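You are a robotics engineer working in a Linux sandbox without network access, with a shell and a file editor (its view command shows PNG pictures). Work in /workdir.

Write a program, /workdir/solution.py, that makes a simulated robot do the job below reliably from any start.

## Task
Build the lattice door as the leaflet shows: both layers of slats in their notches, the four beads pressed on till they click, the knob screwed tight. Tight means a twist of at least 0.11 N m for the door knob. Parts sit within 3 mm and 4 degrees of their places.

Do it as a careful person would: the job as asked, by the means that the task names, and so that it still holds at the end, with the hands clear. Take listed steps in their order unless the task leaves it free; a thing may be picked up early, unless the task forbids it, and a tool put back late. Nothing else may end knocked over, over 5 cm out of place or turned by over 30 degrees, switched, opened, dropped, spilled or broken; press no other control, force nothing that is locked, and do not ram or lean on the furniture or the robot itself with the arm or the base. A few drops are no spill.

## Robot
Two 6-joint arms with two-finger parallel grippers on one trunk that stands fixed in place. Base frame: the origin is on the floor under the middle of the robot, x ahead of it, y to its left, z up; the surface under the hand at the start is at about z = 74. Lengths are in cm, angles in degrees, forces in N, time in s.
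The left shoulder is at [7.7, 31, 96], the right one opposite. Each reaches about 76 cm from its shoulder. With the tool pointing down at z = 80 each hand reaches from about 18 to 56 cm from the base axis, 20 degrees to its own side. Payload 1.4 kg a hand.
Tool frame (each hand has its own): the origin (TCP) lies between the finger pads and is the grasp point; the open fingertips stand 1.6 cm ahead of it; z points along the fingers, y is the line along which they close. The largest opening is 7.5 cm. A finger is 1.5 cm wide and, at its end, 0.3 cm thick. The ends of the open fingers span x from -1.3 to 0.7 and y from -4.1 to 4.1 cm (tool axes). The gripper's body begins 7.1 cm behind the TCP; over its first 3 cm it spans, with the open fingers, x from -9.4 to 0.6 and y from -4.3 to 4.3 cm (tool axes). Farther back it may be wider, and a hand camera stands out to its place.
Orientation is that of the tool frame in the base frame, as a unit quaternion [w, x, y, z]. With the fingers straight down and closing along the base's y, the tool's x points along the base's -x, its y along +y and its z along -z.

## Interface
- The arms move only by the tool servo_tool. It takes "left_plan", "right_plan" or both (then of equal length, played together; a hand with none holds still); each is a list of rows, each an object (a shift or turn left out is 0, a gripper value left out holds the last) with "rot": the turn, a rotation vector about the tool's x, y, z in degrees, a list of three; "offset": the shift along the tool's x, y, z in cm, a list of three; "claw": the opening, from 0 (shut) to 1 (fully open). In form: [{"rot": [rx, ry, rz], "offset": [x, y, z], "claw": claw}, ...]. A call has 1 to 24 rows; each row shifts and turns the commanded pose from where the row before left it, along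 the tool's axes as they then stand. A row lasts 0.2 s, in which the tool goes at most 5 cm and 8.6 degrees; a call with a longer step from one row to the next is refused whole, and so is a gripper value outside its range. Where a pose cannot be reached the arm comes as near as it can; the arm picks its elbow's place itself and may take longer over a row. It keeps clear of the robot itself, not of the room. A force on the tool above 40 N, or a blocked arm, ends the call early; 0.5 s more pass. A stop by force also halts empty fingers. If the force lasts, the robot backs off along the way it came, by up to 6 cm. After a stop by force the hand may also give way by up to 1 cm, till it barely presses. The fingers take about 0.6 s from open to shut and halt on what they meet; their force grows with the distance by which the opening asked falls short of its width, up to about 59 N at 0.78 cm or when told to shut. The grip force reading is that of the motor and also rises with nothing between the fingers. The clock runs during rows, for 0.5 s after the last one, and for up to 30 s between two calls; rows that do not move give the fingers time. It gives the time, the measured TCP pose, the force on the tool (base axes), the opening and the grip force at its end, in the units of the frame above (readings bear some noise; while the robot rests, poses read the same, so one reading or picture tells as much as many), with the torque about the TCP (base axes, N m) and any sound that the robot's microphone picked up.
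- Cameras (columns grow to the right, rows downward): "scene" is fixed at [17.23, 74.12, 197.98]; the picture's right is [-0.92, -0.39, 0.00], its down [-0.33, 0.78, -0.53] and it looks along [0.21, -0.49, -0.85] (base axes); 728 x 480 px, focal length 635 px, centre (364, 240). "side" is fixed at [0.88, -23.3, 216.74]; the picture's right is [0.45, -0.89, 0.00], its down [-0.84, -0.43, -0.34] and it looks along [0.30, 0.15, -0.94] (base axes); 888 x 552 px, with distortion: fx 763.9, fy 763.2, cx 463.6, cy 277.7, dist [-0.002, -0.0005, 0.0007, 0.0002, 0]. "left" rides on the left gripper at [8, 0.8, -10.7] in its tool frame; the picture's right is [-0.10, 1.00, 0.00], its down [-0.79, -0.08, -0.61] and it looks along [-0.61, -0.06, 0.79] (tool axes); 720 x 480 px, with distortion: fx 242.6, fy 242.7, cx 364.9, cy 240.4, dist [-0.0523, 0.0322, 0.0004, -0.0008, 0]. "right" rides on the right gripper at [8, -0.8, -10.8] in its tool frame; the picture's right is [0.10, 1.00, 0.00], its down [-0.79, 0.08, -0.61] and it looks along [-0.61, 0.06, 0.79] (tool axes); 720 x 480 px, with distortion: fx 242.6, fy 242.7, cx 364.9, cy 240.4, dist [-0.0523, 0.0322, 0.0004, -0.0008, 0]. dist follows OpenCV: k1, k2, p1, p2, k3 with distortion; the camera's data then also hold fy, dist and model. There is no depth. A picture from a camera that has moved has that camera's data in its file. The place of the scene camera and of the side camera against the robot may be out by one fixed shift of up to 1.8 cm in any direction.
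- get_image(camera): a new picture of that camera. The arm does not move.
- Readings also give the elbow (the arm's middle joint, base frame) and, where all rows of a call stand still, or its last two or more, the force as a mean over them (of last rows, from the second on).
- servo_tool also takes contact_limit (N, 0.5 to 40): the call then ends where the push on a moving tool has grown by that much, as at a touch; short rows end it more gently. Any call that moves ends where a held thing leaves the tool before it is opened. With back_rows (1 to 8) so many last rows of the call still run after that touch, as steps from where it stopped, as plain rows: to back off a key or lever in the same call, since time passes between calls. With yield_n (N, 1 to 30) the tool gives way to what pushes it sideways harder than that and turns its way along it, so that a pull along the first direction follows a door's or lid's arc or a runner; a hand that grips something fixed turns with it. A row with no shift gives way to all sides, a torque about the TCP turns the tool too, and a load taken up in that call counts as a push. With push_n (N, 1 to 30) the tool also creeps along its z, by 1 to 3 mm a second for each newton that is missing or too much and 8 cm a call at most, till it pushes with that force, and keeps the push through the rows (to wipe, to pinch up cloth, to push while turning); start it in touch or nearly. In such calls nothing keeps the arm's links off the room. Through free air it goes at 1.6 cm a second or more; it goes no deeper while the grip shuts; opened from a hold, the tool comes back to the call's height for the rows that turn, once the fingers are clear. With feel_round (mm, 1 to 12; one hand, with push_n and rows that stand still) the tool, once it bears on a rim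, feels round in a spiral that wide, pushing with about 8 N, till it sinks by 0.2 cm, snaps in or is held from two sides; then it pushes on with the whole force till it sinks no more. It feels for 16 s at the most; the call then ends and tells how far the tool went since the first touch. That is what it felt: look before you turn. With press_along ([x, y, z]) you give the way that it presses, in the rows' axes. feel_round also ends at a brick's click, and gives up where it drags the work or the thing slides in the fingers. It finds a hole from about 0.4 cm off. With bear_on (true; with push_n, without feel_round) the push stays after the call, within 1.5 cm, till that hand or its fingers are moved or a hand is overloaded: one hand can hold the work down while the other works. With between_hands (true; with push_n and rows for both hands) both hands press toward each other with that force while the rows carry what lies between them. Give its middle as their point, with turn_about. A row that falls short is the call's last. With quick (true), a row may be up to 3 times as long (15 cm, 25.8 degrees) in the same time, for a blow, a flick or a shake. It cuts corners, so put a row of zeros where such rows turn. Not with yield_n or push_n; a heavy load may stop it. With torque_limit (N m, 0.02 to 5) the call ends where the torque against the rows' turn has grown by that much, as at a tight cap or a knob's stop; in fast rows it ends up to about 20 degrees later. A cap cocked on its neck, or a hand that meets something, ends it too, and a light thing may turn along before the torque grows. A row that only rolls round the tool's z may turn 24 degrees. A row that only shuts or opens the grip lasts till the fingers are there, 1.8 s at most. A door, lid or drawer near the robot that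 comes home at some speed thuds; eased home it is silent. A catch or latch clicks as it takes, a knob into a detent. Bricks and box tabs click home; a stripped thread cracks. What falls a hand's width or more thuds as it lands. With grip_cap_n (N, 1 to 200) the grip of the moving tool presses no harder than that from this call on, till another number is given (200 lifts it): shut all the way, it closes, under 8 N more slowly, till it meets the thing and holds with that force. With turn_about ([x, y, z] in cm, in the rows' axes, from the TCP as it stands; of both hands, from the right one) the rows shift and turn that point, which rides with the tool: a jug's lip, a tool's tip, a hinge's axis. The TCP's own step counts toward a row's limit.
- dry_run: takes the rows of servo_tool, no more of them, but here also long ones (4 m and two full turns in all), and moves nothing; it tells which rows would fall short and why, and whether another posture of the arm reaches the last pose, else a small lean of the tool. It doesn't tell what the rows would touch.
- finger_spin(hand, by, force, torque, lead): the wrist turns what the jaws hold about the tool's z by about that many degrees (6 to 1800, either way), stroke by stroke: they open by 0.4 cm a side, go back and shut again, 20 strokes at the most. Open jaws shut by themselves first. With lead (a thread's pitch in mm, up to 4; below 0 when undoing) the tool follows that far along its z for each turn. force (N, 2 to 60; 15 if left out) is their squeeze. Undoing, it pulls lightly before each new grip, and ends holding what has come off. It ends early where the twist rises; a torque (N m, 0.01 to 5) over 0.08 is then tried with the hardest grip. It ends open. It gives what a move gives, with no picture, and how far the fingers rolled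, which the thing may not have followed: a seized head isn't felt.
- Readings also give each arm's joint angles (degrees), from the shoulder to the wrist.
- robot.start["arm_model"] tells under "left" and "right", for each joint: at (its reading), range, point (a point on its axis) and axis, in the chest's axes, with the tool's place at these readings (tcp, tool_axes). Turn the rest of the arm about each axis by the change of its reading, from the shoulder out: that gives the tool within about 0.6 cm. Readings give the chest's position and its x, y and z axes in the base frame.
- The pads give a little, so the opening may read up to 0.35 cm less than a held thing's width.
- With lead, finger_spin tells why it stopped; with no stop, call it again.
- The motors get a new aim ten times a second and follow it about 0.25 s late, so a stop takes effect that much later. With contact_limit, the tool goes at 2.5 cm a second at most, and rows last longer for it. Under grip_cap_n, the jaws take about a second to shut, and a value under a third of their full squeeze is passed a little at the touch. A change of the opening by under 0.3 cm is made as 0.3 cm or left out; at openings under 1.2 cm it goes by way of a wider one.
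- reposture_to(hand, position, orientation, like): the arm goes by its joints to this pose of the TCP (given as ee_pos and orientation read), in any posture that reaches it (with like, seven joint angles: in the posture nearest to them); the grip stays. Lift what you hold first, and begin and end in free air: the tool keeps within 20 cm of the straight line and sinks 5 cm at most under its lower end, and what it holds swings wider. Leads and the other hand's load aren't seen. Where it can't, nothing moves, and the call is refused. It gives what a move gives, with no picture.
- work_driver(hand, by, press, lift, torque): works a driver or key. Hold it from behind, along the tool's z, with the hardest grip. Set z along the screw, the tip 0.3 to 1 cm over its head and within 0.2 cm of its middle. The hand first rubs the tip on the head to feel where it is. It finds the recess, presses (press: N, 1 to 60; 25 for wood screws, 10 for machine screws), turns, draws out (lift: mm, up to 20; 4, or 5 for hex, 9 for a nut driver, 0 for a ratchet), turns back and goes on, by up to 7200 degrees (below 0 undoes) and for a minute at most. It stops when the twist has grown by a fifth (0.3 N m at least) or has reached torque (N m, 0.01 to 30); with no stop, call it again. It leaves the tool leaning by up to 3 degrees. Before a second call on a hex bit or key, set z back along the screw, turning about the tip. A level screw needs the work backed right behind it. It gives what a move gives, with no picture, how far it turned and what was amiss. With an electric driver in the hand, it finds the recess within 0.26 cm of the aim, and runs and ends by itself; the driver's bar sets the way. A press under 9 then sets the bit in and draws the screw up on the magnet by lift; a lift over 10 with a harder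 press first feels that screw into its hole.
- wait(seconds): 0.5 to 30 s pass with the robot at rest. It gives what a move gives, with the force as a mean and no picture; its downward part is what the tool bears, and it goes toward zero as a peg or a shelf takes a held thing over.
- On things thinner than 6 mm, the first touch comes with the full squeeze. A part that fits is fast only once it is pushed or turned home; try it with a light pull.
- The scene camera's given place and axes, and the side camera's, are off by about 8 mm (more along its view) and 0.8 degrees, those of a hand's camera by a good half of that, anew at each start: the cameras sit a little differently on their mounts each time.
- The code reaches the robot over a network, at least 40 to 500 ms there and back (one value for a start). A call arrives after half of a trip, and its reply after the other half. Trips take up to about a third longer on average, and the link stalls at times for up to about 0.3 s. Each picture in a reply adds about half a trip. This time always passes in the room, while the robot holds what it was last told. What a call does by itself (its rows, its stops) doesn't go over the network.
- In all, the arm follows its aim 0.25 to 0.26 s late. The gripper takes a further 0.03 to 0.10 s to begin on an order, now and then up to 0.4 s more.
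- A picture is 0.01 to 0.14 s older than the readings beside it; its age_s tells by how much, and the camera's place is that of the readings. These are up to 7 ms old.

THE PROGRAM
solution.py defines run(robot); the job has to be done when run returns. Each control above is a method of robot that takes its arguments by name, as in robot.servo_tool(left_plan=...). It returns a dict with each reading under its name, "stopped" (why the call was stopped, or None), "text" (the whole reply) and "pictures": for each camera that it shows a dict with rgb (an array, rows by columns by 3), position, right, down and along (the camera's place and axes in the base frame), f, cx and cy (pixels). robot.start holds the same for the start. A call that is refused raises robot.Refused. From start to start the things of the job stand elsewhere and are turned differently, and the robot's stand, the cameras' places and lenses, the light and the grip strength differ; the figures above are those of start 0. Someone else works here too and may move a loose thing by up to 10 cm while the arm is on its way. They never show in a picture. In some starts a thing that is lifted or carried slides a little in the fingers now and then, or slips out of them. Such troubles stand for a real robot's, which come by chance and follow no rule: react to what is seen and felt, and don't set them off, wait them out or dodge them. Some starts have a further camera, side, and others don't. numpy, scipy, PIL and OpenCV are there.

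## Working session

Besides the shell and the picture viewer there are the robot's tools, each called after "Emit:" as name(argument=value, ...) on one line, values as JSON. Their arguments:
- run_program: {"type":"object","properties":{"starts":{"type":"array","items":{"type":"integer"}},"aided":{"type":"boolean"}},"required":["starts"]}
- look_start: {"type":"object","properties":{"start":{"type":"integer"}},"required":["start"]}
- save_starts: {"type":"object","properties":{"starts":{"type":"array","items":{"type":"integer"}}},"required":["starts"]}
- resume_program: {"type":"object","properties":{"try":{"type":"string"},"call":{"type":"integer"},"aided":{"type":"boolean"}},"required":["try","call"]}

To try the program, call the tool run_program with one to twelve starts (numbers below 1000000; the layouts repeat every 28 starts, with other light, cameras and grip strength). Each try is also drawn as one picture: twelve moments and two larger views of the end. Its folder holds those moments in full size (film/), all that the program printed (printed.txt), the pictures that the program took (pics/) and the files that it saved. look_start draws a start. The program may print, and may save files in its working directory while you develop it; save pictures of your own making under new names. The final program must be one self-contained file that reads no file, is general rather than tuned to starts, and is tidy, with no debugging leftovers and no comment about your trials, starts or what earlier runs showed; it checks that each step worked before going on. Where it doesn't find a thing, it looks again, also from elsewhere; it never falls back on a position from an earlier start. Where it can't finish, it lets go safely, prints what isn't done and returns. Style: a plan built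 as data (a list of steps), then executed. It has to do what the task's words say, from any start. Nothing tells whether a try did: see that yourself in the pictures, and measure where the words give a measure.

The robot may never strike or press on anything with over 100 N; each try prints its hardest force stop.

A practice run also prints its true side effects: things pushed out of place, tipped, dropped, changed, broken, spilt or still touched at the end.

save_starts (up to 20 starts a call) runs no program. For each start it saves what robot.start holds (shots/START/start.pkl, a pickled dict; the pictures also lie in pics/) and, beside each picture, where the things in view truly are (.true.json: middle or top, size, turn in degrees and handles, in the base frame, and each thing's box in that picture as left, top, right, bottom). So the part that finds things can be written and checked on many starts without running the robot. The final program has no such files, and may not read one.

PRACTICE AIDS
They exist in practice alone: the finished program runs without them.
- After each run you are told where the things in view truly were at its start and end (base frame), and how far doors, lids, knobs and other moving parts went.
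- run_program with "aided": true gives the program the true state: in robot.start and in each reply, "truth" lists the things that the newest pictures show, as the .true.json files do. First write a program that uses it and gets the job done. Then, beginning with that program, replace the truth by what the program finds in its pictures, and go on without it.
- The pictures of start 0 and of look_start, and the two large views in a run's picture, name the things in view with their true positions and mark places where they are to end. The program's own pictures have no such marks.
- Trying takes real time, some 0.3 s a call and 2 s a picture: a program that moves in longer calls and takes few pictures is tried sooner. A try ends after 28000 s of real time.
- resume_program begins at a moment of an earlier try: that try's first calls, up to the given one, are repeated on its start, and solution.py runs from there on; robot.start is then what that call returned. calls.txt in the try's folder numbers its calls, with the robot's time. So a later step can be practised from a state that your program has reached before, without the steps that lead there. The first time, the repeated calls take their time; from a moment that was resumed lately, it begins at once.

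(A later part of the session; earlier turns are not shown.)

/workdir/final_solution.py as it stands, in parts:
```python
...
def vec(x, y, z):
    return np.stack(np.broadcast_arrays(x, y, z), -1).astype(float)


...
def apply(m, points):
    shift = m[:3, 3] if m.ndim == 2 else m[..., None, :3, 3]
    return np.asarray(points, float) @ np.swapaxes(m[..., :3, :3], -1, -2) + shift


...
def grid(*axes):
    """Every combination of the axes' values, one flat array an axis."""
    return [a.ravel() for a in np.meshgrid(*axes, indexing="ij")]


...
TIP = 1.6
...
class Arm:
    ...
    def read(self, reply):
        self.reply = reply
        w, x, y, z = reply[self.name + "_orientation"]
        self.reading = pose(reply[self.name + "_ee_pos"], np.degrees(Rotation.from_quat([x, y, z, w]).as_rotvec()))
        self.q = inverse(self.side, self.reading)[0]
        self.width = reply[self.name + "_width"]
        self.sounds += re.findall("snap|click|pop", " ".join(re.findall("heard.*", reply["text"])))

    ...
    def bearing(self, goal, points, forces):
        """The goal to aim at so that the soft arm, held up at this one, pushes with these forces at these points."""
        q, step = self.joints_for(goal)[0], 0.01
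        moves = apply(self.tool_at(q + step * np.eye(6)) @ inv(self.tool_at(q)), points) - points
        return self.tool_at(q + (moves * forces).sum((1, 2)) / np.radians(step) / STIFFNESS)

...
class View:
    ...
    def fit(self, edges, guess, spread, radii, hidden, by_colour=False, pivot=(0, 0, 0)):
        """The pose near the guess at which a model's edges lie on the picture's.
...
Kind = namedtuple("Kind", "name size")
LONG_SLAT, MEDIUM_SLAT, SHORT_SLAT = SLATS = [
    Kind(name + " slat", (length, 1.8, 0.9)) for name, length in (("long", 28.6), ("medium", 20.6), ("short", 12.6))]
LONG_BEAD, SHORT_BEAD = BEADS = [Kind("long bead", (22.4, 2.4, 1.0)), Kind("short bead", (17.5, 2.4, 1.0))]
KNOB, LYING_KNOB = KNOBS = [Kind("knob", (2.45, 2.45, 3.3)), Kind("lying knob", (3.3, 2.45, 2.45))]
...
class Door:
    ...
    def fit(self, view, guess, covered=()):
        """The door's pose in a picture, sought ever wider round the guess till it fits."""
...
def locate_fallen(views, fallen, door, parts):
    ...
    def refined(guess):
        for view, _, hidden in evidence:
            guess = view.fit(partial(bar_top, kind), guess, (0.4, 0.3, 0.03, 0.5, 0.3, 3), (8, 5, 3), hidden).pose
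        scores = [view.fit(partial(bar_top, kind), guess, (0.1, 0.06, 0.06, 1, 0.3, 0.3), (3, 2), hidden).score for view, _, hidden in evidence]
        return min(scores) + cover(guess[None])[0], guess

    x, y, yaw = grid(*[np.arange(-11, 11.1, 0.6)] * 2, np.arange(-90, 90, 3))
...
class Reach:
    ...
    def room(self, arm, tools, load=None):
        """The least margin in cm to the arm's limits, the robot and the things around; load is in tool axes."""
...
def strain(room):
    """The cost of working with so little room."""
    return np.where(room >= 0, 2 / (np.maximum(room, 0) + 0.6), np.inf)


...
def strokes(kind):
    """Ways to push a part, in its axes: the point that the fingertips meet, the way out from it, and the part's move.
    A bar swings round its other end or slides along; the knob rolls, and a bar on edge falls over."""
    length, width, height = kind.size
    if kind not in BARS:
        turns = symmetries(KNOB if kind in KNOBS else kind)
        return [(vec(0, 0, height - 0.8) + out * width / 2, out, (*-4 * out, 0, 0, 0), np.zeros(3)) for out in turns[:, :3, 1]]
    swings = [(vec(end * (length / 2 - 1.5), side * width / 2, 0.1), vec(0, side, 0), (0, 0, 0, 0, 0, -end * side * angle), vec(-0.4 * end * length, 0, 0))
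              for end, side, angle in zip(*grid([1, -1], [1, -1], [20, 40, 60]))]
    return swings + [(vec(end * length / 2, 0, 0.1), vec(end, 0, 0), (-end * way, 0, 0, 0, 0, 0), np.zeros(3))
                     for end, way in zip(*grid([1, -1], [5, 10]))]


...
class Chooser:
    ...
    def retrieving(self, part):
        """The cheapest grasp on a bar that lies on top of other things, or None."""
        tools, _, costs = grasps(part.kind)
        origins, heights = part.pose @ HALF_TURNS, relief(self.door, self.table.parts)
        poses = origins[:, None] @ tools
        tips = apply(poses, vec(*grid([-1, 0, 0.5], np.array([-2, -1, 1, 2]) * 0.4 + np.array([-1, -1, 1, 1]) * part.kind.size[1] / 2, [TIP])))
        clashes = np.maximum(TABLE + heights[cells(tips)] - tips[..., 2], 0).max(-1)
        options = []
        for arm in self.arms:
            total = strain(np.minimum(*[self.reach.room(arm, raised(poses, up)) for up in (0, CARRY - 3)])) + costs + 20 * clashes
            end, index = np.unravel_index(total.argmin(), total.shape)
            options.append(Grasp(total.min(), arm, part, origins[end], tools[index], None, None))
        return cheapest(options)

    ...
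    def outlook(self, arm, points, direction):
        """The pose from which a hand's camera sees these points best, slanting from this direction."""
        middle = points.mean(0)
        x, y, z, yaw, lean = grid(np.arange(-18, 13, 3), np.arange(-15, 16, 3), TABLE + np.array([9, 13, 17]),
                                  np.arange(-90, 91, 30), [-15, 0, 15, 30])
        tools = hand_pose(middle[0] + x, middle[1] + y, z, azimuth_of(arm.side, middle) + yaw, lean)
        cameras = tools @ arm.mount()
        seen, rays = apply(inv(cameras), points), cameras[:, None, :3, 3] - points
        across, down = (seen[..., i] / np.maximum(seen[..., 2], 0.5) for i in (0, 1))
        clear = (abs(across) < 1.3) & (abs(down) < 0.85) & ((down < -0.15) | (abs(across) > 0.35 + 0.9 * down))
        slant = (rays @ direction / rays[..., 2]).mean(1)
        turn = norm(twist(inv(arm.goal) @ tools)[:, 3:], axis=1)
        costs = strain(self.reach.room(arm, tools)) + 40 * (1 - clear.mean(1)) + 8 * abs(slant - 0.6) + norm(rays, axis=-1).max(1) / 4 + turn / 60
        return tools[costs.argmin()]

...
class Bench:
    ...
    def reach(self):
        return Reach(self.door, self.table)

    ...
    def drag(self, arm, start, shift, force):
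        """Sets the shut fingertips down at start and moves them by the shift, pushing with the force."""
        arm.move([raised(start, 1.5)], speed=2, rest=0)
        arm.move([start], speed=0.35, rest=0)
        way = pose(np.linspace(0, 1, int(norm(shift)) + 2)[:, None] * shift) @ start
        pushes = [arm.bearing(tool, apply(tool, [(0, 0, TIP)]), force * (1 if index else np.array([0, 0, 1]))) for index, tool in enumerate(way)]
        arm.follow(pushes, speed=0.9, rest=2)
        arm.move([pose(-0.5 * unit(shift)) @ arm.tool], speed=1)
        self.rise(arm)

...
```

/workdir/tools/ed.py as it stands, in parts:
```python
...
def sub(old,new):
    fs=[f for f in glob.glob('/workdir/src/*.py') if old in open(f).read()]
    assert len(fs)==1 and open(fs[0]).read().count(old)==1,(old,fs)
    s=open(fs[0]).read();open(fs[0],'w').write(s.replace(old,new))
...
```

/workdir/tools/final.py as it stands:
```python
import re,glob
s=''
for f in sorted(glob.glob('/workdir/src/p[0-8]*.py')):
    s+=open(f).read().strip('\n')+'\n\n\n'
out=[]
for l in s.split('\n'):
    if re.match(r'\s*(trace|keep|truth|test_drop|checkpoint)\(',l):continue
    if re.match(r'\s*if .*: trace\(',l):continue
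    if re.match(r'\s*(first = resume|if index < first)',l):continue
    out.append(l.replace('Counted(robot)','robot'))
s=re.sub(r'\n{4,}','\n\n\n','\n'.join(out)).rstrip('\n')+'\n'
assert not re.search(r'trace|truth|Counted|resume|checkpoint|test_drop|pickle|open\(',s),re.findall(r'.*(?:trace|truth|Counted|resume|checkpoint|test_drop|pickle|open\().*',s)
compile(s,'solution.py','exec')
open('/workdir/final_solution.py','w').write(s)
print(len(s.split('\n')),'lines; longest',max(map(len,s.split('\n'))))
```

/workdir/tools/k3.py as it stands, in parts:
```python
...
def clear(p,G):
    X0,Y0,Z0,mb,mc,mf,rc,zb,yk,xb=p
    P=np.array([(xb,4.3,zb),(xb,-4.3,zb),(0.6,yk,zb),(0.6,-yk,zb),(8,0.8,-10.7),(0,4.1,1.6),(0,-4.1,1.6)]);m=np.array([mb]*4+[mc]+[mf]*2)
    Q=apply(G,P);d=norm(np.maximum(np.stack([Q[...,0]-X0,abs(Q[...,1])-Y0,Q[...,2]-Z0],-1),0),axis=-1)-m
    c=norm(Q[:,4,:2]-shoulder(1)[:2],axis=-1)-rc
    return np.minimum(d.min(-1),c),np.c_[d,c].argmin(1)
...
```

```bash
cd /workdir && cat tools/ed.py; cat build.sh; ls src
```

```text
import glob
def sub(old,new):
    fs=[f for f in glob.glob('/workdir/src/*.py') if old in open(f).read()]
    assert len(fs)==1 and open(fs[0]).read().count(old)==1,(old,fs)
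    s=open(fs[0]).read();open(fs[0],'w').write(s.replace(old,new))
def between(start,end,new):
    fs=[f for f in glob.glob('/workdir/src/*.py') if start in open(f).read()];assert len(fs)==1,(start,fs)
    s=open(fs[0]).read();assert s.count(start)==1,start;i=s.index(start);j=s.index(end,i+1) if end else len(s);open(fs[0],'w').write(s[:i]+new+s[j:])
#!/bin/sh
# ./build.sh [RUN CP]
cd /workdir; cat src/p0_geometry.py src/dev.py src/p[1-8]*.py > solution.py
[ -n "$1" ] && echo "RESUME=('$1',$2)" >> solution.py
python3 -m py_compile solution.py && wc -l solution.py
dev.py
p0_geometry.py
p1_arm.py
p2_view.py
p3_door.py
p4_table.py
p5_reach.py
p6_job.py
p7_steps.py
p8_plan.py
```

```bash
cd /workdir && cp -r src src_old7 && cat > /tmp/e.py <<'EOF'
exec(open('/workdir/tools/ed.py').read())
sub('''LONG_SLAT, MEDIUM_SLAT, SHORT_SLAT = SLATS = [
    Kind(name + " slat", (length, 1.8, 0.9)) for name, length in (("long", 28.6), ("medium", 20.6), ("short", 12.6))]
''','''SLATS = [Kind(name + " slat", (length, 1.8, 0.9)) for name, length in (("long", 28.6), ("medium", 20.6), ("short", 12.6))]
LONG_SLAT = SLATS[0]
''')
sub('''        scores = [view.fit(partial(bar_top, kind), guess, (0.1, 0.06, 0.06, 1, 0.3, 0.3), (3, 2), hidden).score for view, _, hidden in evidence]
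''','''        scores = [view.fit(partial(bar_top, kind), guess, (0.1, 0.06, 0.06, 1, 0.3, 0.3), (3, 2), hidden).score
                  for view, _, hidden in evidence]
''')
sub('''    swings = [(vec(end * (length / 2 - 1.5), side * width / 2, 0.1), vec(0, side, 0), (0, 0, 0, 0, 0, -end * side * angle), vec(-0.4 * end * length, 0, 0))
''','''    swings = [(vec(end * (length / 2 - 1.5), side * width / 2, 0.1), vec(0, side, 0),
               (0, 0, 0, 0, 0, -end * side * angle), vec(-0.4 * end * length, 0, 0))
''')
sub('''        tips = apply(poses, vec(*grid([-1, 0, 0.5], np.array([-2, -1, 1, 2]) * 0.4 + np.array([-1, -1, 1, 1]) * part.kind.size[1] / 2, [TIP])))
''','''        beside = np.array([-2, -1, 1, 2]) * 0.4 + np.array([-1, -1, 1, 1]) * part.kind.size[1] / 2
        tips = apply(poses, vec(*grid([-1, 0, 0.5], beside, [TIP])))
''')
sub('''        costs = strain(self.reach.room(arm, tools)) + 40 * (1 - clear.mean(1)) + 8 * abs(slant - 0.6) + norm(rays, axis=-1).max(1) / 4 + turn / 60
''','''        costs = (strain(self.reach.room(arm, tools)) + 40 * (1 - clear.mean(1)) + 8 * abs(slant - 0.6)
                 + norm(rays, axis=-1).max(1) / 4 + turn / 60)
''')
sub('''        pushes = [arm.bearing(tool, apply(tool, [(0, 0, TIP)]), force * (1 if index else np.array([0, 0, 1]))) for index, tool in enumerate(way)]
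''','''        pushes = [arm.bearing(tool, apply(tool, [(0, 0, TIP)]), force * (1 if index else np.array([0, 0, 1])))
                  for index, tool in enumerate(way)]
''')
EOF
python3 /tmp/e.py && python3 tools/final.py && cp final_solution.py solution.py && python3 -c "import solution" && md5sum solution.py final_solution.py; python3 -m pyflakes solution.py 2>&1 | head
```

```text
1883 lines; longest 138
701857ef57f75e9f8399cbc93a5cf3d9  solution.py
701857ef57f75e9f8399cbc93a5cf3d9  final_solution.py
python3.13: No module named pyflakes
```

Emit:
run_program(starts=[300,301,302,303,304,305,306,307,308,309,310,311])

```text
start 300: the program ran to its end; ended at 1402 s after 782 calls; force stops 0; side effects: none; picture: runs/045_start300/film.png
truly, at the start (base frame, cm): door frame middle [48.0, -10.9, 75.8], turned -90.0 degrees; long slat middle [37.8, 9.9, 74.4], turned 178.0 degrees; medium slat middle [43.1, 14.3, 74.4], turned 1.0 degrees; medium slat middle [43.2, 19.1, 74.4], turned 2.0 degrees; short slat middle [29.1, 19.5, 74.4], turned -88.0 degrees; short slat middle [52.4, 23.9, 74.4], turned 2.0 degrees; long slat middle [53.7, -29.8, 74.4], turned -178.0 degrees; medium slat middle [43.4, -34.3, 74.4], turned -3.0 degrees; medium slat middle [44.6, -39.7, 74.4], turned -4.0 degrees; short slat middle [46.9, -57.2, 74.4], turned -85.0 degrees; short slat middle [51.5, -44.7, 74.4], turned 178.0 degrees; long bead middle [44.6, 28.7, 74.5], turned -1.0 degrees; short bead middle [46.6, 35.3, 74.5], turned -80.0 degrees; long bead middle [36.2, -54.6, 74.5], turned -97.0 degrees; short bead middle [26.4, -38.9, 74.5], turned 6.0 degrees; door knob middle [68.2, 23.0, 75.2], turned 173.0 degrees
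truly, at the end (base frame, cm): door frame middle [42.1, -10.5, 75.8], turned -91.0 degrees; long slat middle [42.1, -10.3, 76.1], turned -136.0 degrees; medium slat middle [45.0, -7.4, 75.2], turned -46.0 degrees; medium slat middle [39.2, -13.0, 75.2], turned -46.0 degrees; short slat middle [36.5, -4.4, 76.1], turned 44.0 degrees; short slat middle [47.9, -4.7, 75.2], turned -47.0 degrees; long slat middle [42.1, -10.2, 75.2], turned 134.0 degrees; medium slat middle [44.8, -13.1, 76.1], turned 44.0 degrees; medium slat middle [39.3, -7.3, 76.1], turned 44.0 degrees; short slat middle [47.6, -16.0, 76.1], turned 44.0 degrees; short slat middle [36.3, -15.7, 75.2], turned 134.0 degrees; long bead middle [32.1, -10.0, 77.1], turned -92.0 degrees; short bead middle [42.3, -0.2, 77.1], turned -91.0 degrees; long bead middle [52.1, -10.4, 77.1], turned 89.0 degrees; short bead middle [41.9, -20.2, 77.1], turned 89.0 degrees; door knob middle [42.4, 2.6, 78.3], turned -117.0 degrees
lay one upper long slat: the fingers missed the long slat
The lattice door is built.

start 301: the program ran to its end; ended at 1541 s after 781 calls; force stops 0; side effects: none; picture: runs/045_start301/film.png
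truly, at the start (base frame, cm): door frame middle [53.5, -8.0, 75.8], turned -91.0 degrees; long slat middle [49.3, 12.0, 74.4], turned -7.0 degrees; medium slat middle [42.1, 45.6, 74.4], turned -10.0 degrees; medium slat middle [56.8, 18.5, 74.4], turned 7.0 degrees; short slat middle [33.4, 29.0, 74.4], turned 95.0 degrees; short slat middle [61.0, 23.0, 74.4], turned 0.0 degrees; long slat middle [50.7, -29.1, 74.4], turned -3.0 degrees; medium slat middle [52.1, -34.3, 74.4], turned 2.0 degrees; medium slat middle [54.0, -38.5, 74.4], turned 0.0 degrees; short slat middle [47.4, -48.1, 74.4], turned 2.0 degrees; short slat middle [66.0, -43.4, 74.4], turned 13.0 degrees; long bead middle [53.5, 27.7, 74.5], turned 5.0 degrees; short bead middle [68.1, 43.0, 74.5], turned 69.0 degrees; long bead middle [45.6, -54.2, 74.5], turned -7.0 degrees; short bead middle [73.7, -54.3, 74.5], turned 53.0 degrees; door knob middle [40.1, 34.8, 75.2], turned -175.0 degrees
truly, at the end (base frame, cm): door frame middle [44.1, -7.0, 75.8], turned -91.0 degrees; long slat middle [44.1, -6.7, 75.2], turned -46.0 degrees; medium slat middle [47.0, -3.9, 75.2], turned -47.0 degrees; medium slat middle [41.2, -9.4, 75.2], turned -47.0 degrees; short slat middle [38.6, -0.9, 76.1], turned 44.0 degrees; short slat middle [50.0, -1.1, 75.2], turned -47.0 degrees; long slat middle [44.1, -6.7, 76.1], turned 43.0 degrees; medium slat middle [41.3, -3.8, 76.1], turned 43.0 degrees; medium slat middle [46.8, -9.6, 76.1], turned 43.0 degrees; short slat middle [38.3, -12.2, 75.2], turned -46.0 degrees; short slat middle [49.6, -12.5, 76.1], turned 43.0 degrees; long bead middle [34.1, -6.4, 77.1], turned -92.0 degrees; short bead middle [44.4, 3.3, 77.1], turned 88.0 degrees; long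 bead middle [54.1, -6.9, 77.1], turned 88.0 degrees; short bead middle [43.9, -16.7, 77.1], turned 89.0 degrees; door knob middle [44.4, 6.1, 78.3], turned -163.0 degrees
lay one lower short slat: the short slat has slid in the fingers
The lattice door is built.

start 302: the program ran to its end; ended at 1580 s after 871 calls; force stops 0; side effects: none; picture: runs/045_start302/film.png
truly, at the start (base frame, cm): door frame middle [41.9, 0.7, 75.8], turned -6.0 degrees; long slat middle [51.7, 24.2, 74.4], turned 1.0 degrees; medium slat middle [68.7, 32.3, 74.4], turned 178.0 degrees; medium slat middle [45.6, 28.7, 74.4], turned -1.0 degrees; short slat middle [41.2, 33.0, 74.4], turned -3.0 degrees; short slat middle [63.6, 8.3, 74.4], turned 70.0 degrees; long slat middle [43.6, -22.5, 74.4], turned -1.0 degrees; medium slat middle [30.3, -35.7, 74.4], turned -95.0 degrees; medium slat middle [44.7, -28.1, 74.4], turned 178.0 degrees; short slat middle [40.9, -37.5, 74.4], turned -17.0 degrees; short slat middle [64.5, -28.0, 74.4], turned 3.0 degrees; long bead middle [49.0, 37.7, 74.5], turned 3.0 degrees; short bead middle [68.5, 46.3, 74.5], turned -117.0 degrees; long bead middle [58.5, -52.3, 74.5], turned 25.0 degrees; short bead middle [61.5, -38.1, 74.5], turned -95.0 degrees; door knob middle [41.5, 53.9, 75.2], turned 113.0 degrees
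truly, at the end (base frame, cm): door frame middle [39.2, -4.5, 75.8], turned -6.0 degrees; long slat middle [38.8, -4.5, 76.1], turned -52.0 degrees; medium slat middle [41.9, -1.9, 76.1], turned 128.0 degrees; medium slat middle [36.3, -1.3, 75.2], turned 39.0 degrees; short slat middle [33.9, 1.9, 75.2], turned 39.0 degrees; short slat middle [45.0, 0.5, 76.1], turned 128.0 degrees; long slat middle [38.8, -4.5, 75.2], turned 39.0 degrees; medium slat middle [35.7, -6.9, 76.1], turned -52.0 degrees; medium slat middle [41.3, -7.6, 75.2], turned -141.0 degrees; short slat middle [43.8, -10.7, 75.2], turned 39.0 degrees; short slat middle [32.6, -9.4, 76.1], turned -51.0 degrees; long bead middle [40.0, 5.5, 77.1], turned -7.0 degrees; short bead middle [48.8, -5.6, 77.1], turned 174.0 degrees; long bead middle [37.7, -14.4, 77.1], turned -7.0 degrees; short bead middle [28.9, -3.3, 77.1], turned -6.0 degrees; door knob middle [26.1, -3.0, 78.3], turned -4.0 degrees
find the frame and the parts: the door frame has moved
press on one short bead: the short bead has slid in the fingers
The lattice door is built.

start 303: the program ran to its end; ended at 1276 s after 716 calls; force stops 0; side effects: none; picture: runs/045_start303/film.png
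truly, at the start (base frame, cm): door frame middle [46.4, -11.6, 75.8], turned -92.0 degrees; long slat middle [40.8, 9.9, 74.4], turned 1.0 degrees; medium slat middle [41.0, 14.0, 74.4], turned 0.0 degrees; medium slat middle [45.8, 6.3, 74.4], turned 179.0 degrees; short slat middle [30.2, 21.8, 74.4], turned 8.0 degrees; short slat middle [53.2, 20.6, 74.4], turned -20.0 degrees; long slat middle [41.6, -29.4, 74.4], turned -1.0 degrees; medium slat middle [41.0, -34.0, 74.4], turned 0.0 degrees; medium slat middle [45.9, -38.1, 74.4], turned -179.0 degrees; short slat middle [33.0, -44.8, 74.4], turned 1.0 degrees; short slat middle [49.9, -44.5, 74.4], turned 3.0 degrees; long bead middle [41.1, 28.6, 74.5], turned -6.0 degrees; short bead middle [44.6, 40.9, 74.5], turned -103.0 degrees; long bead middle [43.3, -49.2, 74.5], turned -4.0 degrees; short bead middle [54.1, -63.9, 74.5], turned 44.0 degrees; door knob middle [29.4, 35.9, 75.2], turned 138.0 degrees
truly, at the end (base frame, cm): door frame middle [41.9, -11.1, 75.8], turned -92.0 degrees; long slat middle [41.9, -10.8, 76.1], turned 42.0 degrees; medium slat middle [44.9, -8.1, 75.2], turned -48.0 degrees; medium slat middle [44.6, -13.7, 76.1], turned -138.0 degrees; short slat middle [36.5, -4.8, 76.1], turned 42.0 degrees; short slat middle [47.8, -5.3, 75.2], turned -48.0 degrees; long slat middle [41.9, -10.7, 75.2], turned -48.0 degrees; medium slat middle [38.9, -13.4, 75.2], turned -48.0 degrees; medium slat middle [39.2, -7.8, 76.1], turned -138.0 degrees; short slat middle [47.3, -16.6, 76.1], turned 42.0 degrees; short slat middle [36.0, -16.1, 75.2], turned -48.0 degrees; long bead middle [31.9, -10.3, 77.1], turned -92.0 degrees; short bead middle [42.3, -0.7, 77.1], turned -92.0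 degrees; long bead middle [51.9, -11.2, 77.1], turned 87.0 degrees; short bead middle [41.5, -20.7, 77.1], turned 88.0 degrees; door knob middle [42.4, 2.1, 78.3], turned -71.0 degrees
lay one lower medium slat: the fingers missed the medium slat
The lattice door is built.

start 304: the program ran to its end; ended at 2382 s after 1353 calls; force stops 0; side effects: none; picture: runs/045_start304/film.png
truly, at the start (base frame, cm): door frame middle [51.7, 0.9, 75.8], turned -90.0 degrees; long slat middle [50.7, 19.5, 74.4], turned 4.0 degrees; medium slat middle [50.7, 24.4, 74.4], turned -1.0 degrees; medium slat middle [54.7, 29.7, 74.4], turned 1.0 degrees; short slat middle [45.4, 41.7, 74.4], turned 85.0 degrees; short slat middle [70.0, 37.7, 74.4], turned -152.0 degrees; long slat middle [52.9, -19.1, 74.4], turned 3.0 degrees; medium slat middle [49.5, -23.5, 74.4], turned 0.0 degrees; medium slat middle [47.1, -29.0, 74.4], turned -2.0 degrees; short slat middle [44.8, -36.1, 74.4], turned 161.0 degrees; short slat middle [66.5, -33.0, 74.4], turned 59.0 degrees; long bead middle [34.0, 37.9, 74.5], turned -82.0 degrees; short bead middle [60.2, 52.6, 74.5], turned -141.0 degrees; long bead middle [55.2, -42.7, 74.5], turned 5.0 degrees; short bead middle [59.5, -54.1, 74.5], turned -96.0 degrees; door knob middle [53.3, 33.9, 75.2], turned -172.0 degrees
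truly, at the end (base frame, cm): door frame middle [43.7, 0.6, 75.8], turned -89.0 degrees; long slat middle [43.6, 0.9, 75.2], turned -44.0 degrees; medium slat middle [46.5, 3.8, 75.2], turned -44.0 degrees; medium slat middle [40.8, 3.7, 76.1], turned 46.0 degrees; short slat middle [49.3, 6.7, 75.2], turned -44.0 degrees; short slat middle [37.9, 6.5, 76.1], turned -134.0 degrees; long slat middle [43.7, 0.9, 76.1], turned 46.0 degrees; medium slat middle [40.9, -2.0, 75.2], turned -44.0 degrees; medium slat middle [46.6, -1.9, 76.1], turned 46.0 degrees; short slat middle [38.1, -4.8, 75.2], turned 136.0 degrees; short slat middle [49.4, -4.7, 76.1], turned 46.0 degrees; long bead middle [33.7, 0.8, 77.1], turned 90.0 degrees; short bead middle [43.8, -9.1, 77.1], turned -89.0 degrees; long bead middle [53.7, 1.0, 77.1], turned 91.0 degrees; short bead middle [43.6, 10.9, 77.1], turned -89.0 degrees; door knob middle [43.6, 13.7, 78.3], turned 3.0 degrees
lay one lower medium slat: the lower medium slat does not lie in its notches
lay one upper medium slat: the medium slat has slid in the fingers
lay one upper medium slat: no medium slat is to be seen
lay one upper medium slat: no medium slat is to be seen
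lay one upper medium slat: no medium slat is to be seen
lay one upper medium slat: no medium slat is to be seen
lay one upper medium slat: no medium slat is to be seen
lay one upper medium slat: no medium slat is to be seen
lay one upper medium slat: no medium slat is to be seen
The lattice door is built.

start 305: the program ran to its end; ended at 1555 s after 882 calls; force stops 0; side effects: none; picture: runs/045_start305/film.png
truly, at the start (base frame, cm): door frame middle [56.5, 6.1, 75.8], turned -94.0 degrees; long slat middle [55.4, 24.8, 74.4], turned -2.0 degrees; medium slat middle [52.1, 29.1, 74.4], turned -2.0 degrees; medium slat middle [52.3, 34.1, 74.4], turned -1.0 degrees; short slat middle [48.9, 39.7, 74.4], turned 5.0 degrees; short slat middle [67.6, 41.9, 74.4], turned -90.0 degrees; long slat middle [50.8, -13.5, 74.4], turned 5.0 degrees; medium slat middle [52.2, -18.6, 74.4], turned -1.0 degrees; medium slat middle [50.0, -23.1, 74.4], turned 2.0 degrees; short slat middle [37.3, 5.7, 74.4], turned -101.0 degrees; short slat middle [69.0, -17.4, 74.4], turned -84.0 degrees; long bead middle [49.8, 45.8, 74.5], turned -171.0 degrees; short bead middle [56.4, 61.3, 74.5], turned 75.0 degrees; long bead middle [46.6, -39.8, 74.5], turned 94.0 degrees; short bead middle [61.2, -39.6, 74.5], turned -134.0 degrees; door knob middle [34.1, 33.3, 75.2], turned 136.0 degrees
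truly, at the end (base frame, cm): door frame middle [45.3, 6.3, 75.8], turned -93.0 degrees; long slat middle [45.3, 6.6, 75.2], turned -48.0 degrees; medium slat middle [48.3, 9.2, 75.2], turned -48.0 degrees; medium slat middle [42.3, 4.0, 75.2], turned -48.0 degrees; short slat middle [51.3, 11.9, 75.2], turned -49.0 degrees; short slat middle [39.9, 12.5, 76.1], turned 41.0 degrees; long slat middle [45.2, 6.6, 76.1], turned 42.0 degrees; medium slat middle [47.9, 3.6, 76.1], turned 42.0 degrees; medium slat middle [42.6, 9.5, 76.1], turned 41.0 degrees; short slat middle [39.2, 1.3, 75.2], turned -48.0 degrees; short slat middle [50.6, 0.6, 76.1], turned -138.0 degrees; long bead middle [55.3, 6.0, 77.1], turned 87.0 degrees; short bead middle [45.9, 16.6, 77.1], turned 86.0 degrees; long bead middle [35.3, 7.2, 77.1], turned -93.0 degrees; short bead middle [44.7, -3.4, 77.1], turned -93.0 degrees; door knob middle [46.0, 19.4, 78.3], turned -54.0 degrees
lay one upper long slat: the fingers do not come down beside the long slat
lay one upper long slat: the long slat has slid in the fingers
The lattice door is built.

start 306: the program ran to its end; ended at 1605 s after 866 calls; force stops 0; side effects: none; picture: runs/045_start306/film.png
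truly, at the start (base frame, cm): door frame middle [56.5, -5.2, 75.8], turned -15.0 degrees; long slat middle [53.0, 14.5, 74.4], turned 0.0 degrees; medium slat middle [51.4, 18.5, 74.4], turned -2.0 degrees; medium slat middle [52.9, 24.0, 74.4], turned 3.0 degrees; short slat middle [49.2, 41.3, 74.4], turned -8.0 degrees; short slat middle [70.0, 25.0, 74.4], turned -129.0 degrees; long slat middle [53.0, -24.5, 74.4], turned 0.0 degrees; medium slat middle [50.7, -28.5, 74.4], turned 177.0 degrees; medium slat middle [72.4, -34.4, 74.4], turned 158.0 degrees; short slat middle [41.4, -55.0, 74.4], turned 113.0 degrees; short slat middle [70.5, -52.2, 74.4], turned 105.0 degrees; long bead middle [56.6, 34.5, 74.5], turned 4.0 degrees; short bead middle [64.7, 47.9, 74.5], turned 101.0 degrees; long bead middle [48.9, -41.3, 74.5], turned 4.0 degrees; short bead middle [55.4, -57.2, 74.5], turned 180.0 degrees; door knob middle [35.9, 49.4, 75.2], turned -171.0 degrees
truly, at the end (base frame, cm): door frame middle [45.2, -1.8, 75.8], turned -17.0 degrees; long slat middle [44.8, -1.7, 76.1], turned -62.0 degrees; medium slat middle [42.9, 1.8, 75.2], turned 28.0 degrees; medium slat middle [41.3, -3.6, 76.1], turned -62.0 degrees; short slat middle [41.0, 5.3, 75.2], turned 28.0 degrees; short slat middle [51.9, 2.1, 76.1], turned -62.0 degrees; long slat middle [44.8, -1.8, 75.2], turned 28.0 degrees; medium slat middle [46.7, -5.3, 75.2], turned -152.0 degrees; medium slat middle [48.4, 0.2, 76.1], turned 118.0 degrees; short slat middle [48.6, -8.8, 75.2], turned -152.0 degrees; short slat middle [37.8, -5.6, 76.1], turned -62.0 degrees; long bead middle [47.7, 7.8, 77.1], turned -17.0 degrees; short bead middle [35.3, 1.1, 77.1], turned -17.0 degrees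; long bead middle [42.0, -11.3, 77.1], turned -17.0 degrees; short bead middle [54.4, -4.6, 77.1], turned -17.0 degrees; door knob middle [32.6, 1.9, 78.3], turned -10.0 degrees
The lattice door is built.

start 307: the program ran to its end; ended at 1677 s after 855 calls; force stops 0; side effects: none; picture: runs/045_start307/film.png
truly, at the start (base frame, cm): door frame middle [36.2, -3.2, 75.8], turned -180.0 degrees; long slat middle [47.7, 14.6, 74.4], turned -1.0 degrees; medium slat middle [41.0, 19.0, 74.4], turned 0.0 degrees; medium slat middle [24.3, 34.7, 74.4], turned -95.0 degrees; short slat middle [47.5, 49.3, 74.4], turned 62.0 degrees; short slat middle [42.1, 26.3, 74.4], turned 161.0 degrees; long slat middle [40.6, -24.6, 74.4], turned 1.0 degrees; medium slat middle [43.8, -28.9, 74.4], turned 2.0 degrees; medium slat middle [45.1, -33.5, 74.4], turned -3.0 degrees; short slat middle [35.5, -42.6, 74.4], turned -139.0 degrees; short slat middle [48.2, -57.5, 74.4], turned -149.0 degrees; long bead middle [50.3, 34.1, 74.5], turned -179.0 degrees; short bead middle [48.0, 38.2, 74.5], turned -90.0 degrees; long bead middle [62.7, -27.0, 74.5], turned 93.0 degrees; short bead middle [54.1, -44.5, 74.5], turned -71.0 degrees; door knob middle [29.8, 26.1, 75.2], turned -42.0 degrees
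truly, at the end (base frame, cm): door frame middle [38.3, -17.9, 75.8], turned 180.0 degrees; long slat middle [38.6, -17.8, 76.1], turned -45.0 degrees; medium slat middle [35.8, -15.0, 75.2], turned -135.0 degrees; medium slat middle [35.8, -20.7, 76.1], turned -45.0 degrees; short slat middle [44.3, -12.2, 76.1], turned -45.0 degrees; short slat middle [33.0, -12.2, 75.2], turned -135.0 degrees; long slat middle [38.6, -17.9, 75.2], turned 45.0 degrees; medium slat middle [41.5, -15.0, 76.1], turned -45.0 degrees; medium slat middle [41.4, -20.7, 75.2], turned 45.0 degrees; short slat middle [33.0, -23.5, 76.1], turned 135.0 degrees; short slat middle [44.3, -23.5, 75.2], turned -135.0 degrees; long bead middle [38.6, -27.9, 77.1], turned 180.0 degrees; short bead middle [28.6, -17.9, 77.1], turned 180.0 degrees; long bead middle [38.7, -7.9, 77.1], turned 180.0 degrees; short bead middle [48.6, -18.0, 77.1], turned 0.0 degrees; door knob middle [51.4, -18.0, 78.3], turned -72.0 degrees
press on one short bead: the short bead does not click
The lattice door is built.

start 308: the program ran to its end; ended at 1666 s after 890 calls; force stops 0; side effects: none; picture: runs/045_start308/film.png
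truly, at the start (base frame, cm): door frame middle [55.7, -5.9, 75.8], turned -94.0 degrees; long slat middle [52.1, 13.9, 74.4], turned 4.0 degrees; medium slat middle [46.2, 19.6, 74.4], turned -3.0 degrees; medium slat middle [54.2, 26.1, 74.4], turned 1.0 degrees; short slat middle [38.6, 36.2, 74.4], turned 56.0 degrees; short slat middle [77.7, 22.3, 74.4], turned -75.0 degrees; long slat middle [55.8, -25.9, 74.4], turned -2.0 degrees; medium slat middle [56.7, -33.0, 74.4], turned 6.0 degrees; medium slat middle [33.5, -17.5, 74.4], turned 82.0 degrees; short slat middle [42.7, -38.3, 74.4], turned -175.0 degrees; short slat middle [62.6, -38.4, 74.4], turned 5.0 degrees; long bead middle [60.1, 48.3, 74.5], turned -10.0 degrees; short bead middle [53.7, 31.4, 74.5], turned 87.0 degrees; long bead middle [53.0, -43.0, 74.5], turned 0.0 degrees; short bead middle [44.6, -52.4, 74.5], turned -54.0 degrees; door knob middle [36.7, 0.7, 75.2], turned -68.0 degrees
truly, at the end (base frame, cm): door frame middle [44.8, -4.4, 75.8], turned -96.0 degrees; long slat middle [44.9, -4.1, 75.2], turned -51.0 degrees; medium slat middle [41.7, -6.5, 75.2], turned -51.0 degrees; medium slat middle [47.9, -1.5, 75.2], turned -51.0 degrees; short slat middle [51.1, 1.0, 75.2], turned -51.0 degrees; short slat middle [39.8, 2.2, 76.1], turned 39.0 degrees; long slat middle [44.8, -4.1, 76.1], turned 39.0 degrees; medium slat middle [47.3, -7.2, 76.1], turned 39.0 degrees; medium slat middle [42.2, -0.9, 76.1], turned -141.0 degrees; short slat middle [38.5, -9.1, 75.2], turned 129.0 degrees; short slat middle [49.9, -10.3, 76.1], turned 39.0 degrees; long bead middle [34.9, -3.0, 77.1], turned -96.0 degrees; short bead middle [45.9, 5.9, 77.1], turned 84.0 degrees; long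 bead middle [54.8, -5.1, 77.1], turned 84.0 degrees; short bead middle [43.8, -14.0, 77.1], turned -96.0 degrees; door knob middle [46.2, 8.7, 78.3], turned 35.0 degrees
lay one lower short slat: the short slat has slid in the fingers
The lattice door is built.

start 309: the program ran to its end; ended at 1509 s after 803 calls; force stops 0; side effects: none; picture: runs/045_start309/film.png
truly, at the start (base frame, cm): door frame middle [52.2, 2.6, 75.8], turned -89.0 degrees; long slat middle [48.0, 19.5, 74.4], turned 0.0 degrees; medium slat middle [49.0, 23.9, 74.4], turned 4.0 degrees; medium slat middle [48.7, 28.6, 74.4], turned -3.0 degrees; short slat middle [35.0, 36.6, 74.4], turned 89.0 degrees; short slat middle [66.7, 33.4, 74.4], turned -9.0 degrees; long slat middle [46.8, -17.9, 74.4], turned -14.0 degrees; medium slat middle [32.6, 0.6, 74.4], turned -86.0 degrees; medium slat middle [49.0, -27.1, 74.4], turned 12.0 degrees; short slat middle [36.5, -33.2, 74.4], turned 3.0 degrees; short slat middle [56.2, -33.4, 74.4], turned -1.0 degrees; long bead middle [51.0, 38.8, 74.5], turned 3.0 degrees; short bead middle [49.7, 51.7, 74.5], turned 53.0 degrees; long bead middle [48.0, -38.0, 74.5], turned 0.0 degrees; short bead middle [42.6, -45.2, 74.5], turned 94.0 degrees; door knob middle [36.6, 47.4, 75.2], turned -115.0 degrees
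truly, at the end (base frame, cm): door frame middle [42.1, 1.8, 75.8], turned -88.0 degrees; long slat middle [42.1, 2.2, 75.2], turned -43.0 degrees; medium slat middle [39.2, 4.9, 76.1], turned 46.0 degrees; medium slat middle [44.9, 5.1, 75.2], turned -43.0 degrees; short slat middle [47.6, 8.0, 75.2], turned -43.0 degrees; short slat middle [36.3, 7.6, 76.1], turned 46.0 degrees; long slat middle [42.1, 2.2, 76.1], turned 47.0 degrees; medium slat middle [45.0, -0.6, 76.1], turned -134.0 degrees; medium slat middle [39.3, -0.7, 75.2], turned -43.0 degrees; short slat middle [36.6, -3.6, 75.2], turned -43.0 degrees; short slat middle [47.9, -3.3, 76.1], turned 47.0 degrees; long bead middle [52.1, 2.4, 77.1], turned -88.0 degrees; short bead middle [41.8, 12.1, 77.1], turned 92.0 degrees; long bead middle [32.1, 1.8, 77.1], turned 92.0 degrees; short bead middle [42.4, -7.9, 77.1], turned 92.0 degrees; door knob middle [41.7, 14.9, 78.3], turned 124.0 degrees
lay one lower short slat: the short slat has slid in the fingers
lay one upper medium slat: the medium slat has slid in the fingers
The lattice door is built.

start 310: the program ran to its end; ended at 1583 s after 788 calls; force stops 0; side effects: none; picture: runs/045_start310/film.png
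truly, at the start (base frame, cm): door frame middle [51.7, 1.9, 75.8], turned 91.0 degrees; long slat middle [36.3, 32.4, 74.4], turned 82.0 degrees; medium slat middle [52.3, 20.9, 74.4], turned 3.0 degrees; medium slat middle [66.4, 25.4, 74.4], turned 179.0 degrees; short slat middle [48.6, 56.3, 74.4], turned -149.0 degrees; short slat middle [49.8, 31.9, 74.4], turned -15.0 degrees; long slat middle [51.8, -17.2, 74.4], turned 2.0 degrees; medium slat middle [46.7, -23.4, 74.4], turned 3.0 degrees; medium slat middle [55.9, -28.6, 74.4], turned 0.0 degrees; short slat middle [54.6, -33.3, 74.4], turned 1.0 degrees; short slat middle [44.6, -45.4, 74.4], turned -152.0 degrees; long bead middle [53.2, 37.2, 74.5], turned 1.0 degrees; short bead middle [62.6, 42.9, 74.5], turned -84.0 degrees; long bead middle [56.4, -37.5, 74.5], turned 0.0 degrees; short bead middle [63.4, -47.9, 74.5], turned -50.0 degrees; door knob middle [43.8, 43.2, 75.2], turned 126.0 degrees
truly, at the end (base frame, cm): door frame middle [43.6, 1.4, 75.8], turned 92.0 degrees; long slat middle [43.6, 1.0, 75.2], turned -43.0 degrees; medium slat middle [46.3, 4.0, 75.2], turned -44.0 degrees; medium slat middle [40.7, 3.8, 76.1], turned -134.0 degrees; short slat middle [49.1, 6.9, 75.2], turned 136.0 degrees; short slat middle [37.8, 6.5, 76.1], turned 47.0 degrees; long slat middle [43.6, 1.0, 76.1], turned 47.0 degrees; medium slat middle [40.9, -1.9, 75.2], turned -44.0 degrees; medium slat middle [46.5, -1.8, 76.1], turned 47.0 degrees; short slat middle [49.4, -4.5, 76.1], turned 47.0 degrees; short slat middle [38.0, -4.8, 75.2], turned 137.0 degrees; long bead middle [53.6, 1.3, 77.1], turned -88.0 degrees; short bead middle [43.3, 11.1, 77.1], turned -88.0 degrees; long bead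 middle [33.6, 0.8, 77.1], turned 91.0 degrees; short bead middle [43.9, -8.9, 77.1], turned -88.0 degrees; door knob middle [44.0, -11.7, 78.3], turned -73.0 degrees
press on one short bead: the short bead has slid in the fingers
press on one short bead: stopped in row 6 (left hand): the held thing left the tool; the commanded pose is now the measured one
The lattice door is built.

start 311: the program ran to its end; ended at 1773 s after 898 calls; force stops 0; side effects: none; picture: runs/045_start311/film.png
truly, at the start (base frame, cm): door frame middle [45.2, 2.6, 75.8], turned 3.0 degrees; long slat middle [42.2, 23.0, 74.4], turned -6.0 degrees; medium slat middle [37.7, 29.6, 74.4], turned 2.0 degrees; medium slat middle [44.6, 34.6, 74.4], turned -3.0 degrees; short slat middle [39.3, 55.2, 74.4], turned 73.0 degrees; short slat middle [59.6, 39.6, 74.4], turned -72.0 degrees; long slat middle [48.4, -21.7, 74.4], turned 10.0 degrees; medium slat middle [32.9, -30.3, 74.4], turned -170.0 degrees; medium slat middle [24.8, 4.5, 74.4], turned 102.0 degrees; short slat middle [25.8, -15.2, 74.4], turned -84.0 degrees; short slat middle [59.8, -30.1, 74.4], turned -24.0 degrees; long bead middle [36.1, 45.3, 74.5], turned -1.0 degrees; short bead middle [55.5, 51.3, 74.5], turned 101.0 degrees; long bead middle [43.3, -48.5, 74.5], turned -5.0 degrees; short bead middle [47.6, -38.1, 74.5], turned -78.0 degrees; door knob middle [27.8, 39.0, 75.2], turned 53.0 degrees
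truly, at the end (base frame, cm): door frame middle [41.9, 1.9, 75.8], turned 3.0 degrees; long slat middle [41.6, 1.9, 76.1], turned -42.0 degrees; medium slat middle [38.6, 4.5, 75.2], turned 49.0 degrees; medium slat middle [44.3, 4.9, 76.1], turned -41.0 degrees; short slat middle [36.3, -4.0, 76.1], turned -42.0 degrees; short slat middle [46.9, 7.9, 76.1], turned -42.0 degrees; long slat middle [41.6, 1.9, 75.2], turned 48.0 degrees; medium slat middle [38.9, -1.1, 76.1], turned 139.0 degrees; medium slat middle [44.6, -0.8, 75.2], turned 48.0 degrees; short slat middle [35.6, 7.2, 75.2], turned 48.0 degrees; short slat middle [47.6, -3.4, 75.2], turned 49.0 degrees; long bead middle [41.0, 11.9, 77.1], turned 3.0 degrees; short bead middle [51.6, 2.5, 77.1], turned 3.0 degrees; long bead middle [42.2, -8.1, 77.1], turned 3.0 degrees; short bead middle [31.6, 1.3, 77.1], turned 3.0 degrees; door knob middle [28.8, 1.2, 78.3], turned -138.0 degrees
lay one lower short slat: the short slat has slid in the fingers
press on one long bead: stopped in row 5 (right hand): the held thing left the tool; the commanded pose is now the measured one
screw the knob tight: stopped in row 6 (left hand): the held thing left the tool; the commanded pose is now the measured one
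The lattice door is built.
```

View /workdir/runs/045_start304/film.png

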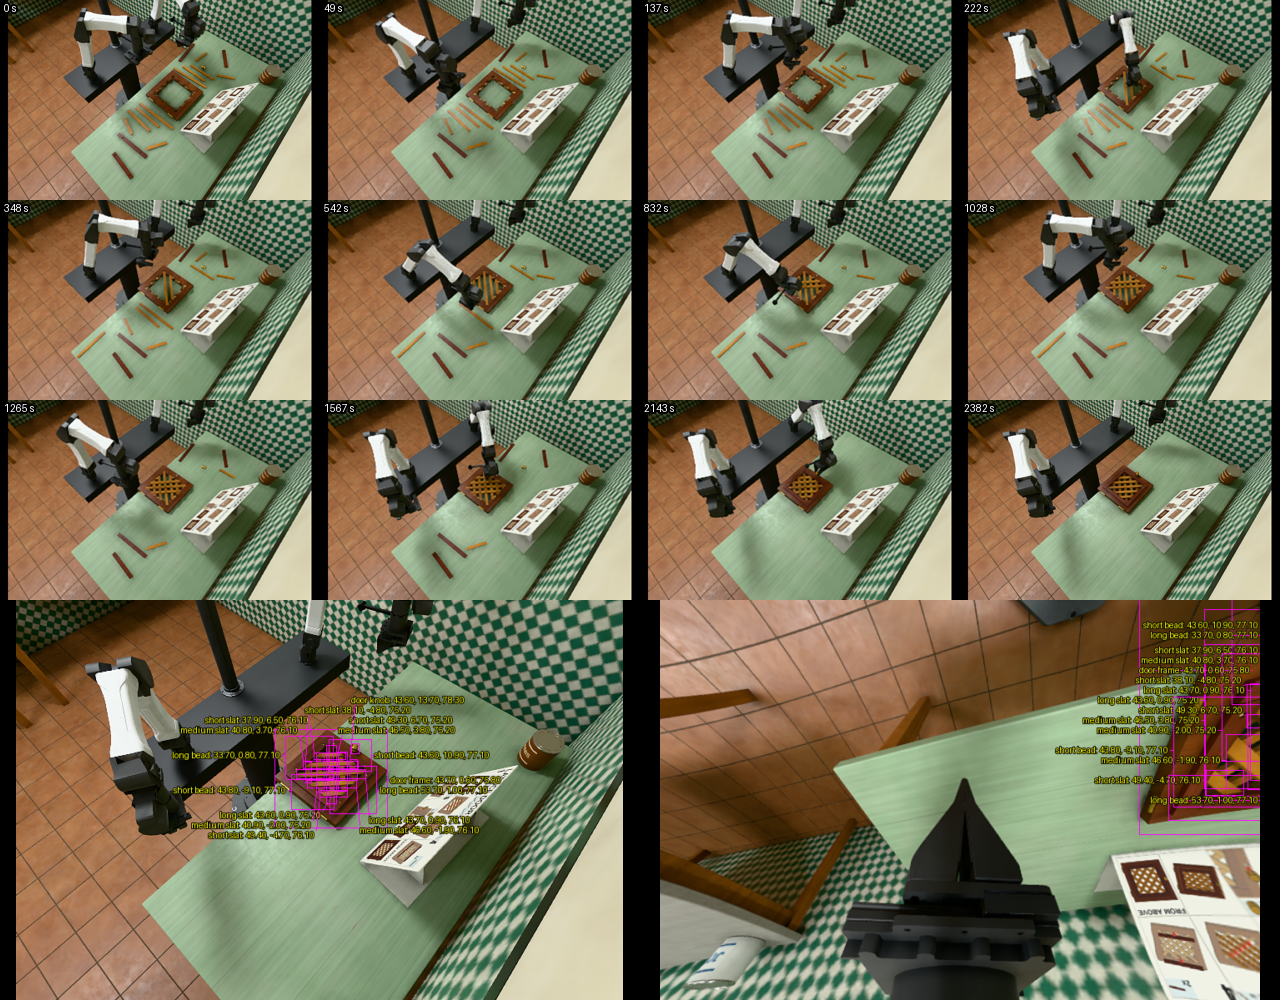

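```bash
cd /workdir && ls runs/045_start304 && ls runs/045_start304/pics | wc -l && cat runs/045_start304/printed.txt && sed -n 1,5p runs/045_start304/calls.txt && grep -n "def " solution.py | sed -n '95,200p'
```

```text
calls.txt
film
film.png
pics
printed.txt
solution.py
706
lay one lower medium slat: the lower medium slat does not lie in its notches
lay one upper medium slat: the medium slat has slid in the fingers
lay one upper medium slat: no medium slat is to be seen
lay one upper medium slat: no medium slat is to be seen
lay one upper medium slat: no medium slat is to be seen
lay one upper medium slat: no medium slat is to be seen
lay one upper medium slat: no medium slat is to be seen
lay one upper medium slat: no medium slat is to be seen
lay one upper medium slat: no medium slat is to be seen
The lattice door is built.
1 3.4 s servo_tool
2 5.8 s servo_tool
3 5.9 s get_image
4 8.2 s servo_tool
5 8.3 s get_image
892:def spine(kind):
897:def to_plate(points, radii=0):
901:def lifting(solid):
908:def azimuth_of(side, points):
916:    def __init__(self, door, table):
923:    def room(self, arm, tools, load=None):
941:    def way(self, arm, start, end, load=None):
943:        def polar(tool):
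962:def strain(room):
980:def symmetries(kind):
984:def grasps(kind):
998:def rests(kind):
1003:def anchor(kind):
1008:def tilted(place, back=0.0, aside=0.0, up=0.0, rise=0.0, swing=0.0):
1015:def stages(place):
1023:def strokes(kind):
1037:def cheapest(options):
1044:    def __init__(self, arms, reach):
1047:    def nearer_arm(self, point):
1050:    def others(self, part, *reserved):
1055:    def taking(self, arm, kind, origins, tools, others):
1063:    def placing(self, arm, place, door=None):
1073:    def serving(self, arm, kind, place):
1084:    def direct(self, part, place, others):
1093:    def spots(self, kind, place, others):
1108:    def putting(self, arm, kind, tool, spots, costs, others):
1115:    def transfer(self, part, place, *reserved):
1135:    def retrieving(self, part):
1150:    def part_for(self, place):
1166:    def outlook(self, arm, points, direction):
1182:    def touching(self, arm, tip, shift, most_tilt):
1190:    def awkwardness(self, kind, where, others):
1195:    def raking(self, part):
1224:def squared(held):
1230:def bar_score(fit, kind):
1239:    def __init__(self, robot):
1248:    def clicked(self):
1252:    def reach(self):
1256:    def chooser(self):
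1259:    def swing(self, arm, goal, **options):
1264:    def park(self, arm):
1268:    def travel(self, arm, goal, **options):
1273:    def look_from(self, arm, goal, **options):
1277:    def look_round(self, arm):
1281:    def look_at(self, points, direction):
1286:    def map_table(self, views):
1294:    def facing_door(self, arm, short, z, yaw, lean, bank):
1300:    def get_bearings(self):
1307:        def sight(view, fit):
1322:        def look_closely(arm, look):
1345:    def search_door(self, views):
1357:    def survey(self):
1363:    def see_door(self, view, *covered):
1374:    def see_load(self, view):
1387:    def sight_part(self, arm, part, origin, goal, opening):
1395:    def take(self, grasp):
1412:    def lower(self, arm, goal):
1420:    def grip(self, arm, kind, where):
1428:    def release(self, arm):
1432:    def rise(self, arm):
1435:    def put_down(self, arm, spot):
1445:    def drag(self, arm, start, shift, force):
1456:    def rake(self, part):
1467:    def fetch(self, place):
1481:    def empty_hands(self):
1497:    def retrieve(self, fallen):
1516:    def regain(self):
1525:    def withdraw(self):
1536:    def __init__(self, bench, place):
1542:    def pose(self):
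1545:    def ends(self, where):
1548:    def misses(self):
1552:    def goal(self, **how):
1555:    def pushing(self, near=(0, 0, 0), far=0.0, **how):
1560:    def hover(self, up, **how):
1569:    def settle(self, up, **how):
1578:    def drop_far_end(self, near, rim, sunk):
1588:    def let_go(self):
1594:    def visible_top(self, eye):
1600:    def is_filled(self):
1615:    def take_back(self):
1625:    def finish(self):
1632:def insert_slat(seat):
1650:def lay_slat(bench, place):
1664:def thread_bead(seat):
1682:def press_home(bench, place, along):
1700:def press_bead(bench, place):
1717:def set_knob(seat):
1739:def turn_knob(arm, over):
1742:    def arc(start, end, press=0.0):
1771:def screw_knob(bench, place):
1792:def shove_door(bench, shift):
1814:def station_door(bench):
1827:def bring_stud_near(bench):
1832:        def strain_at(shift):
1861:def carry_out(step, bench, troubles):
1874:def run(robot):
```

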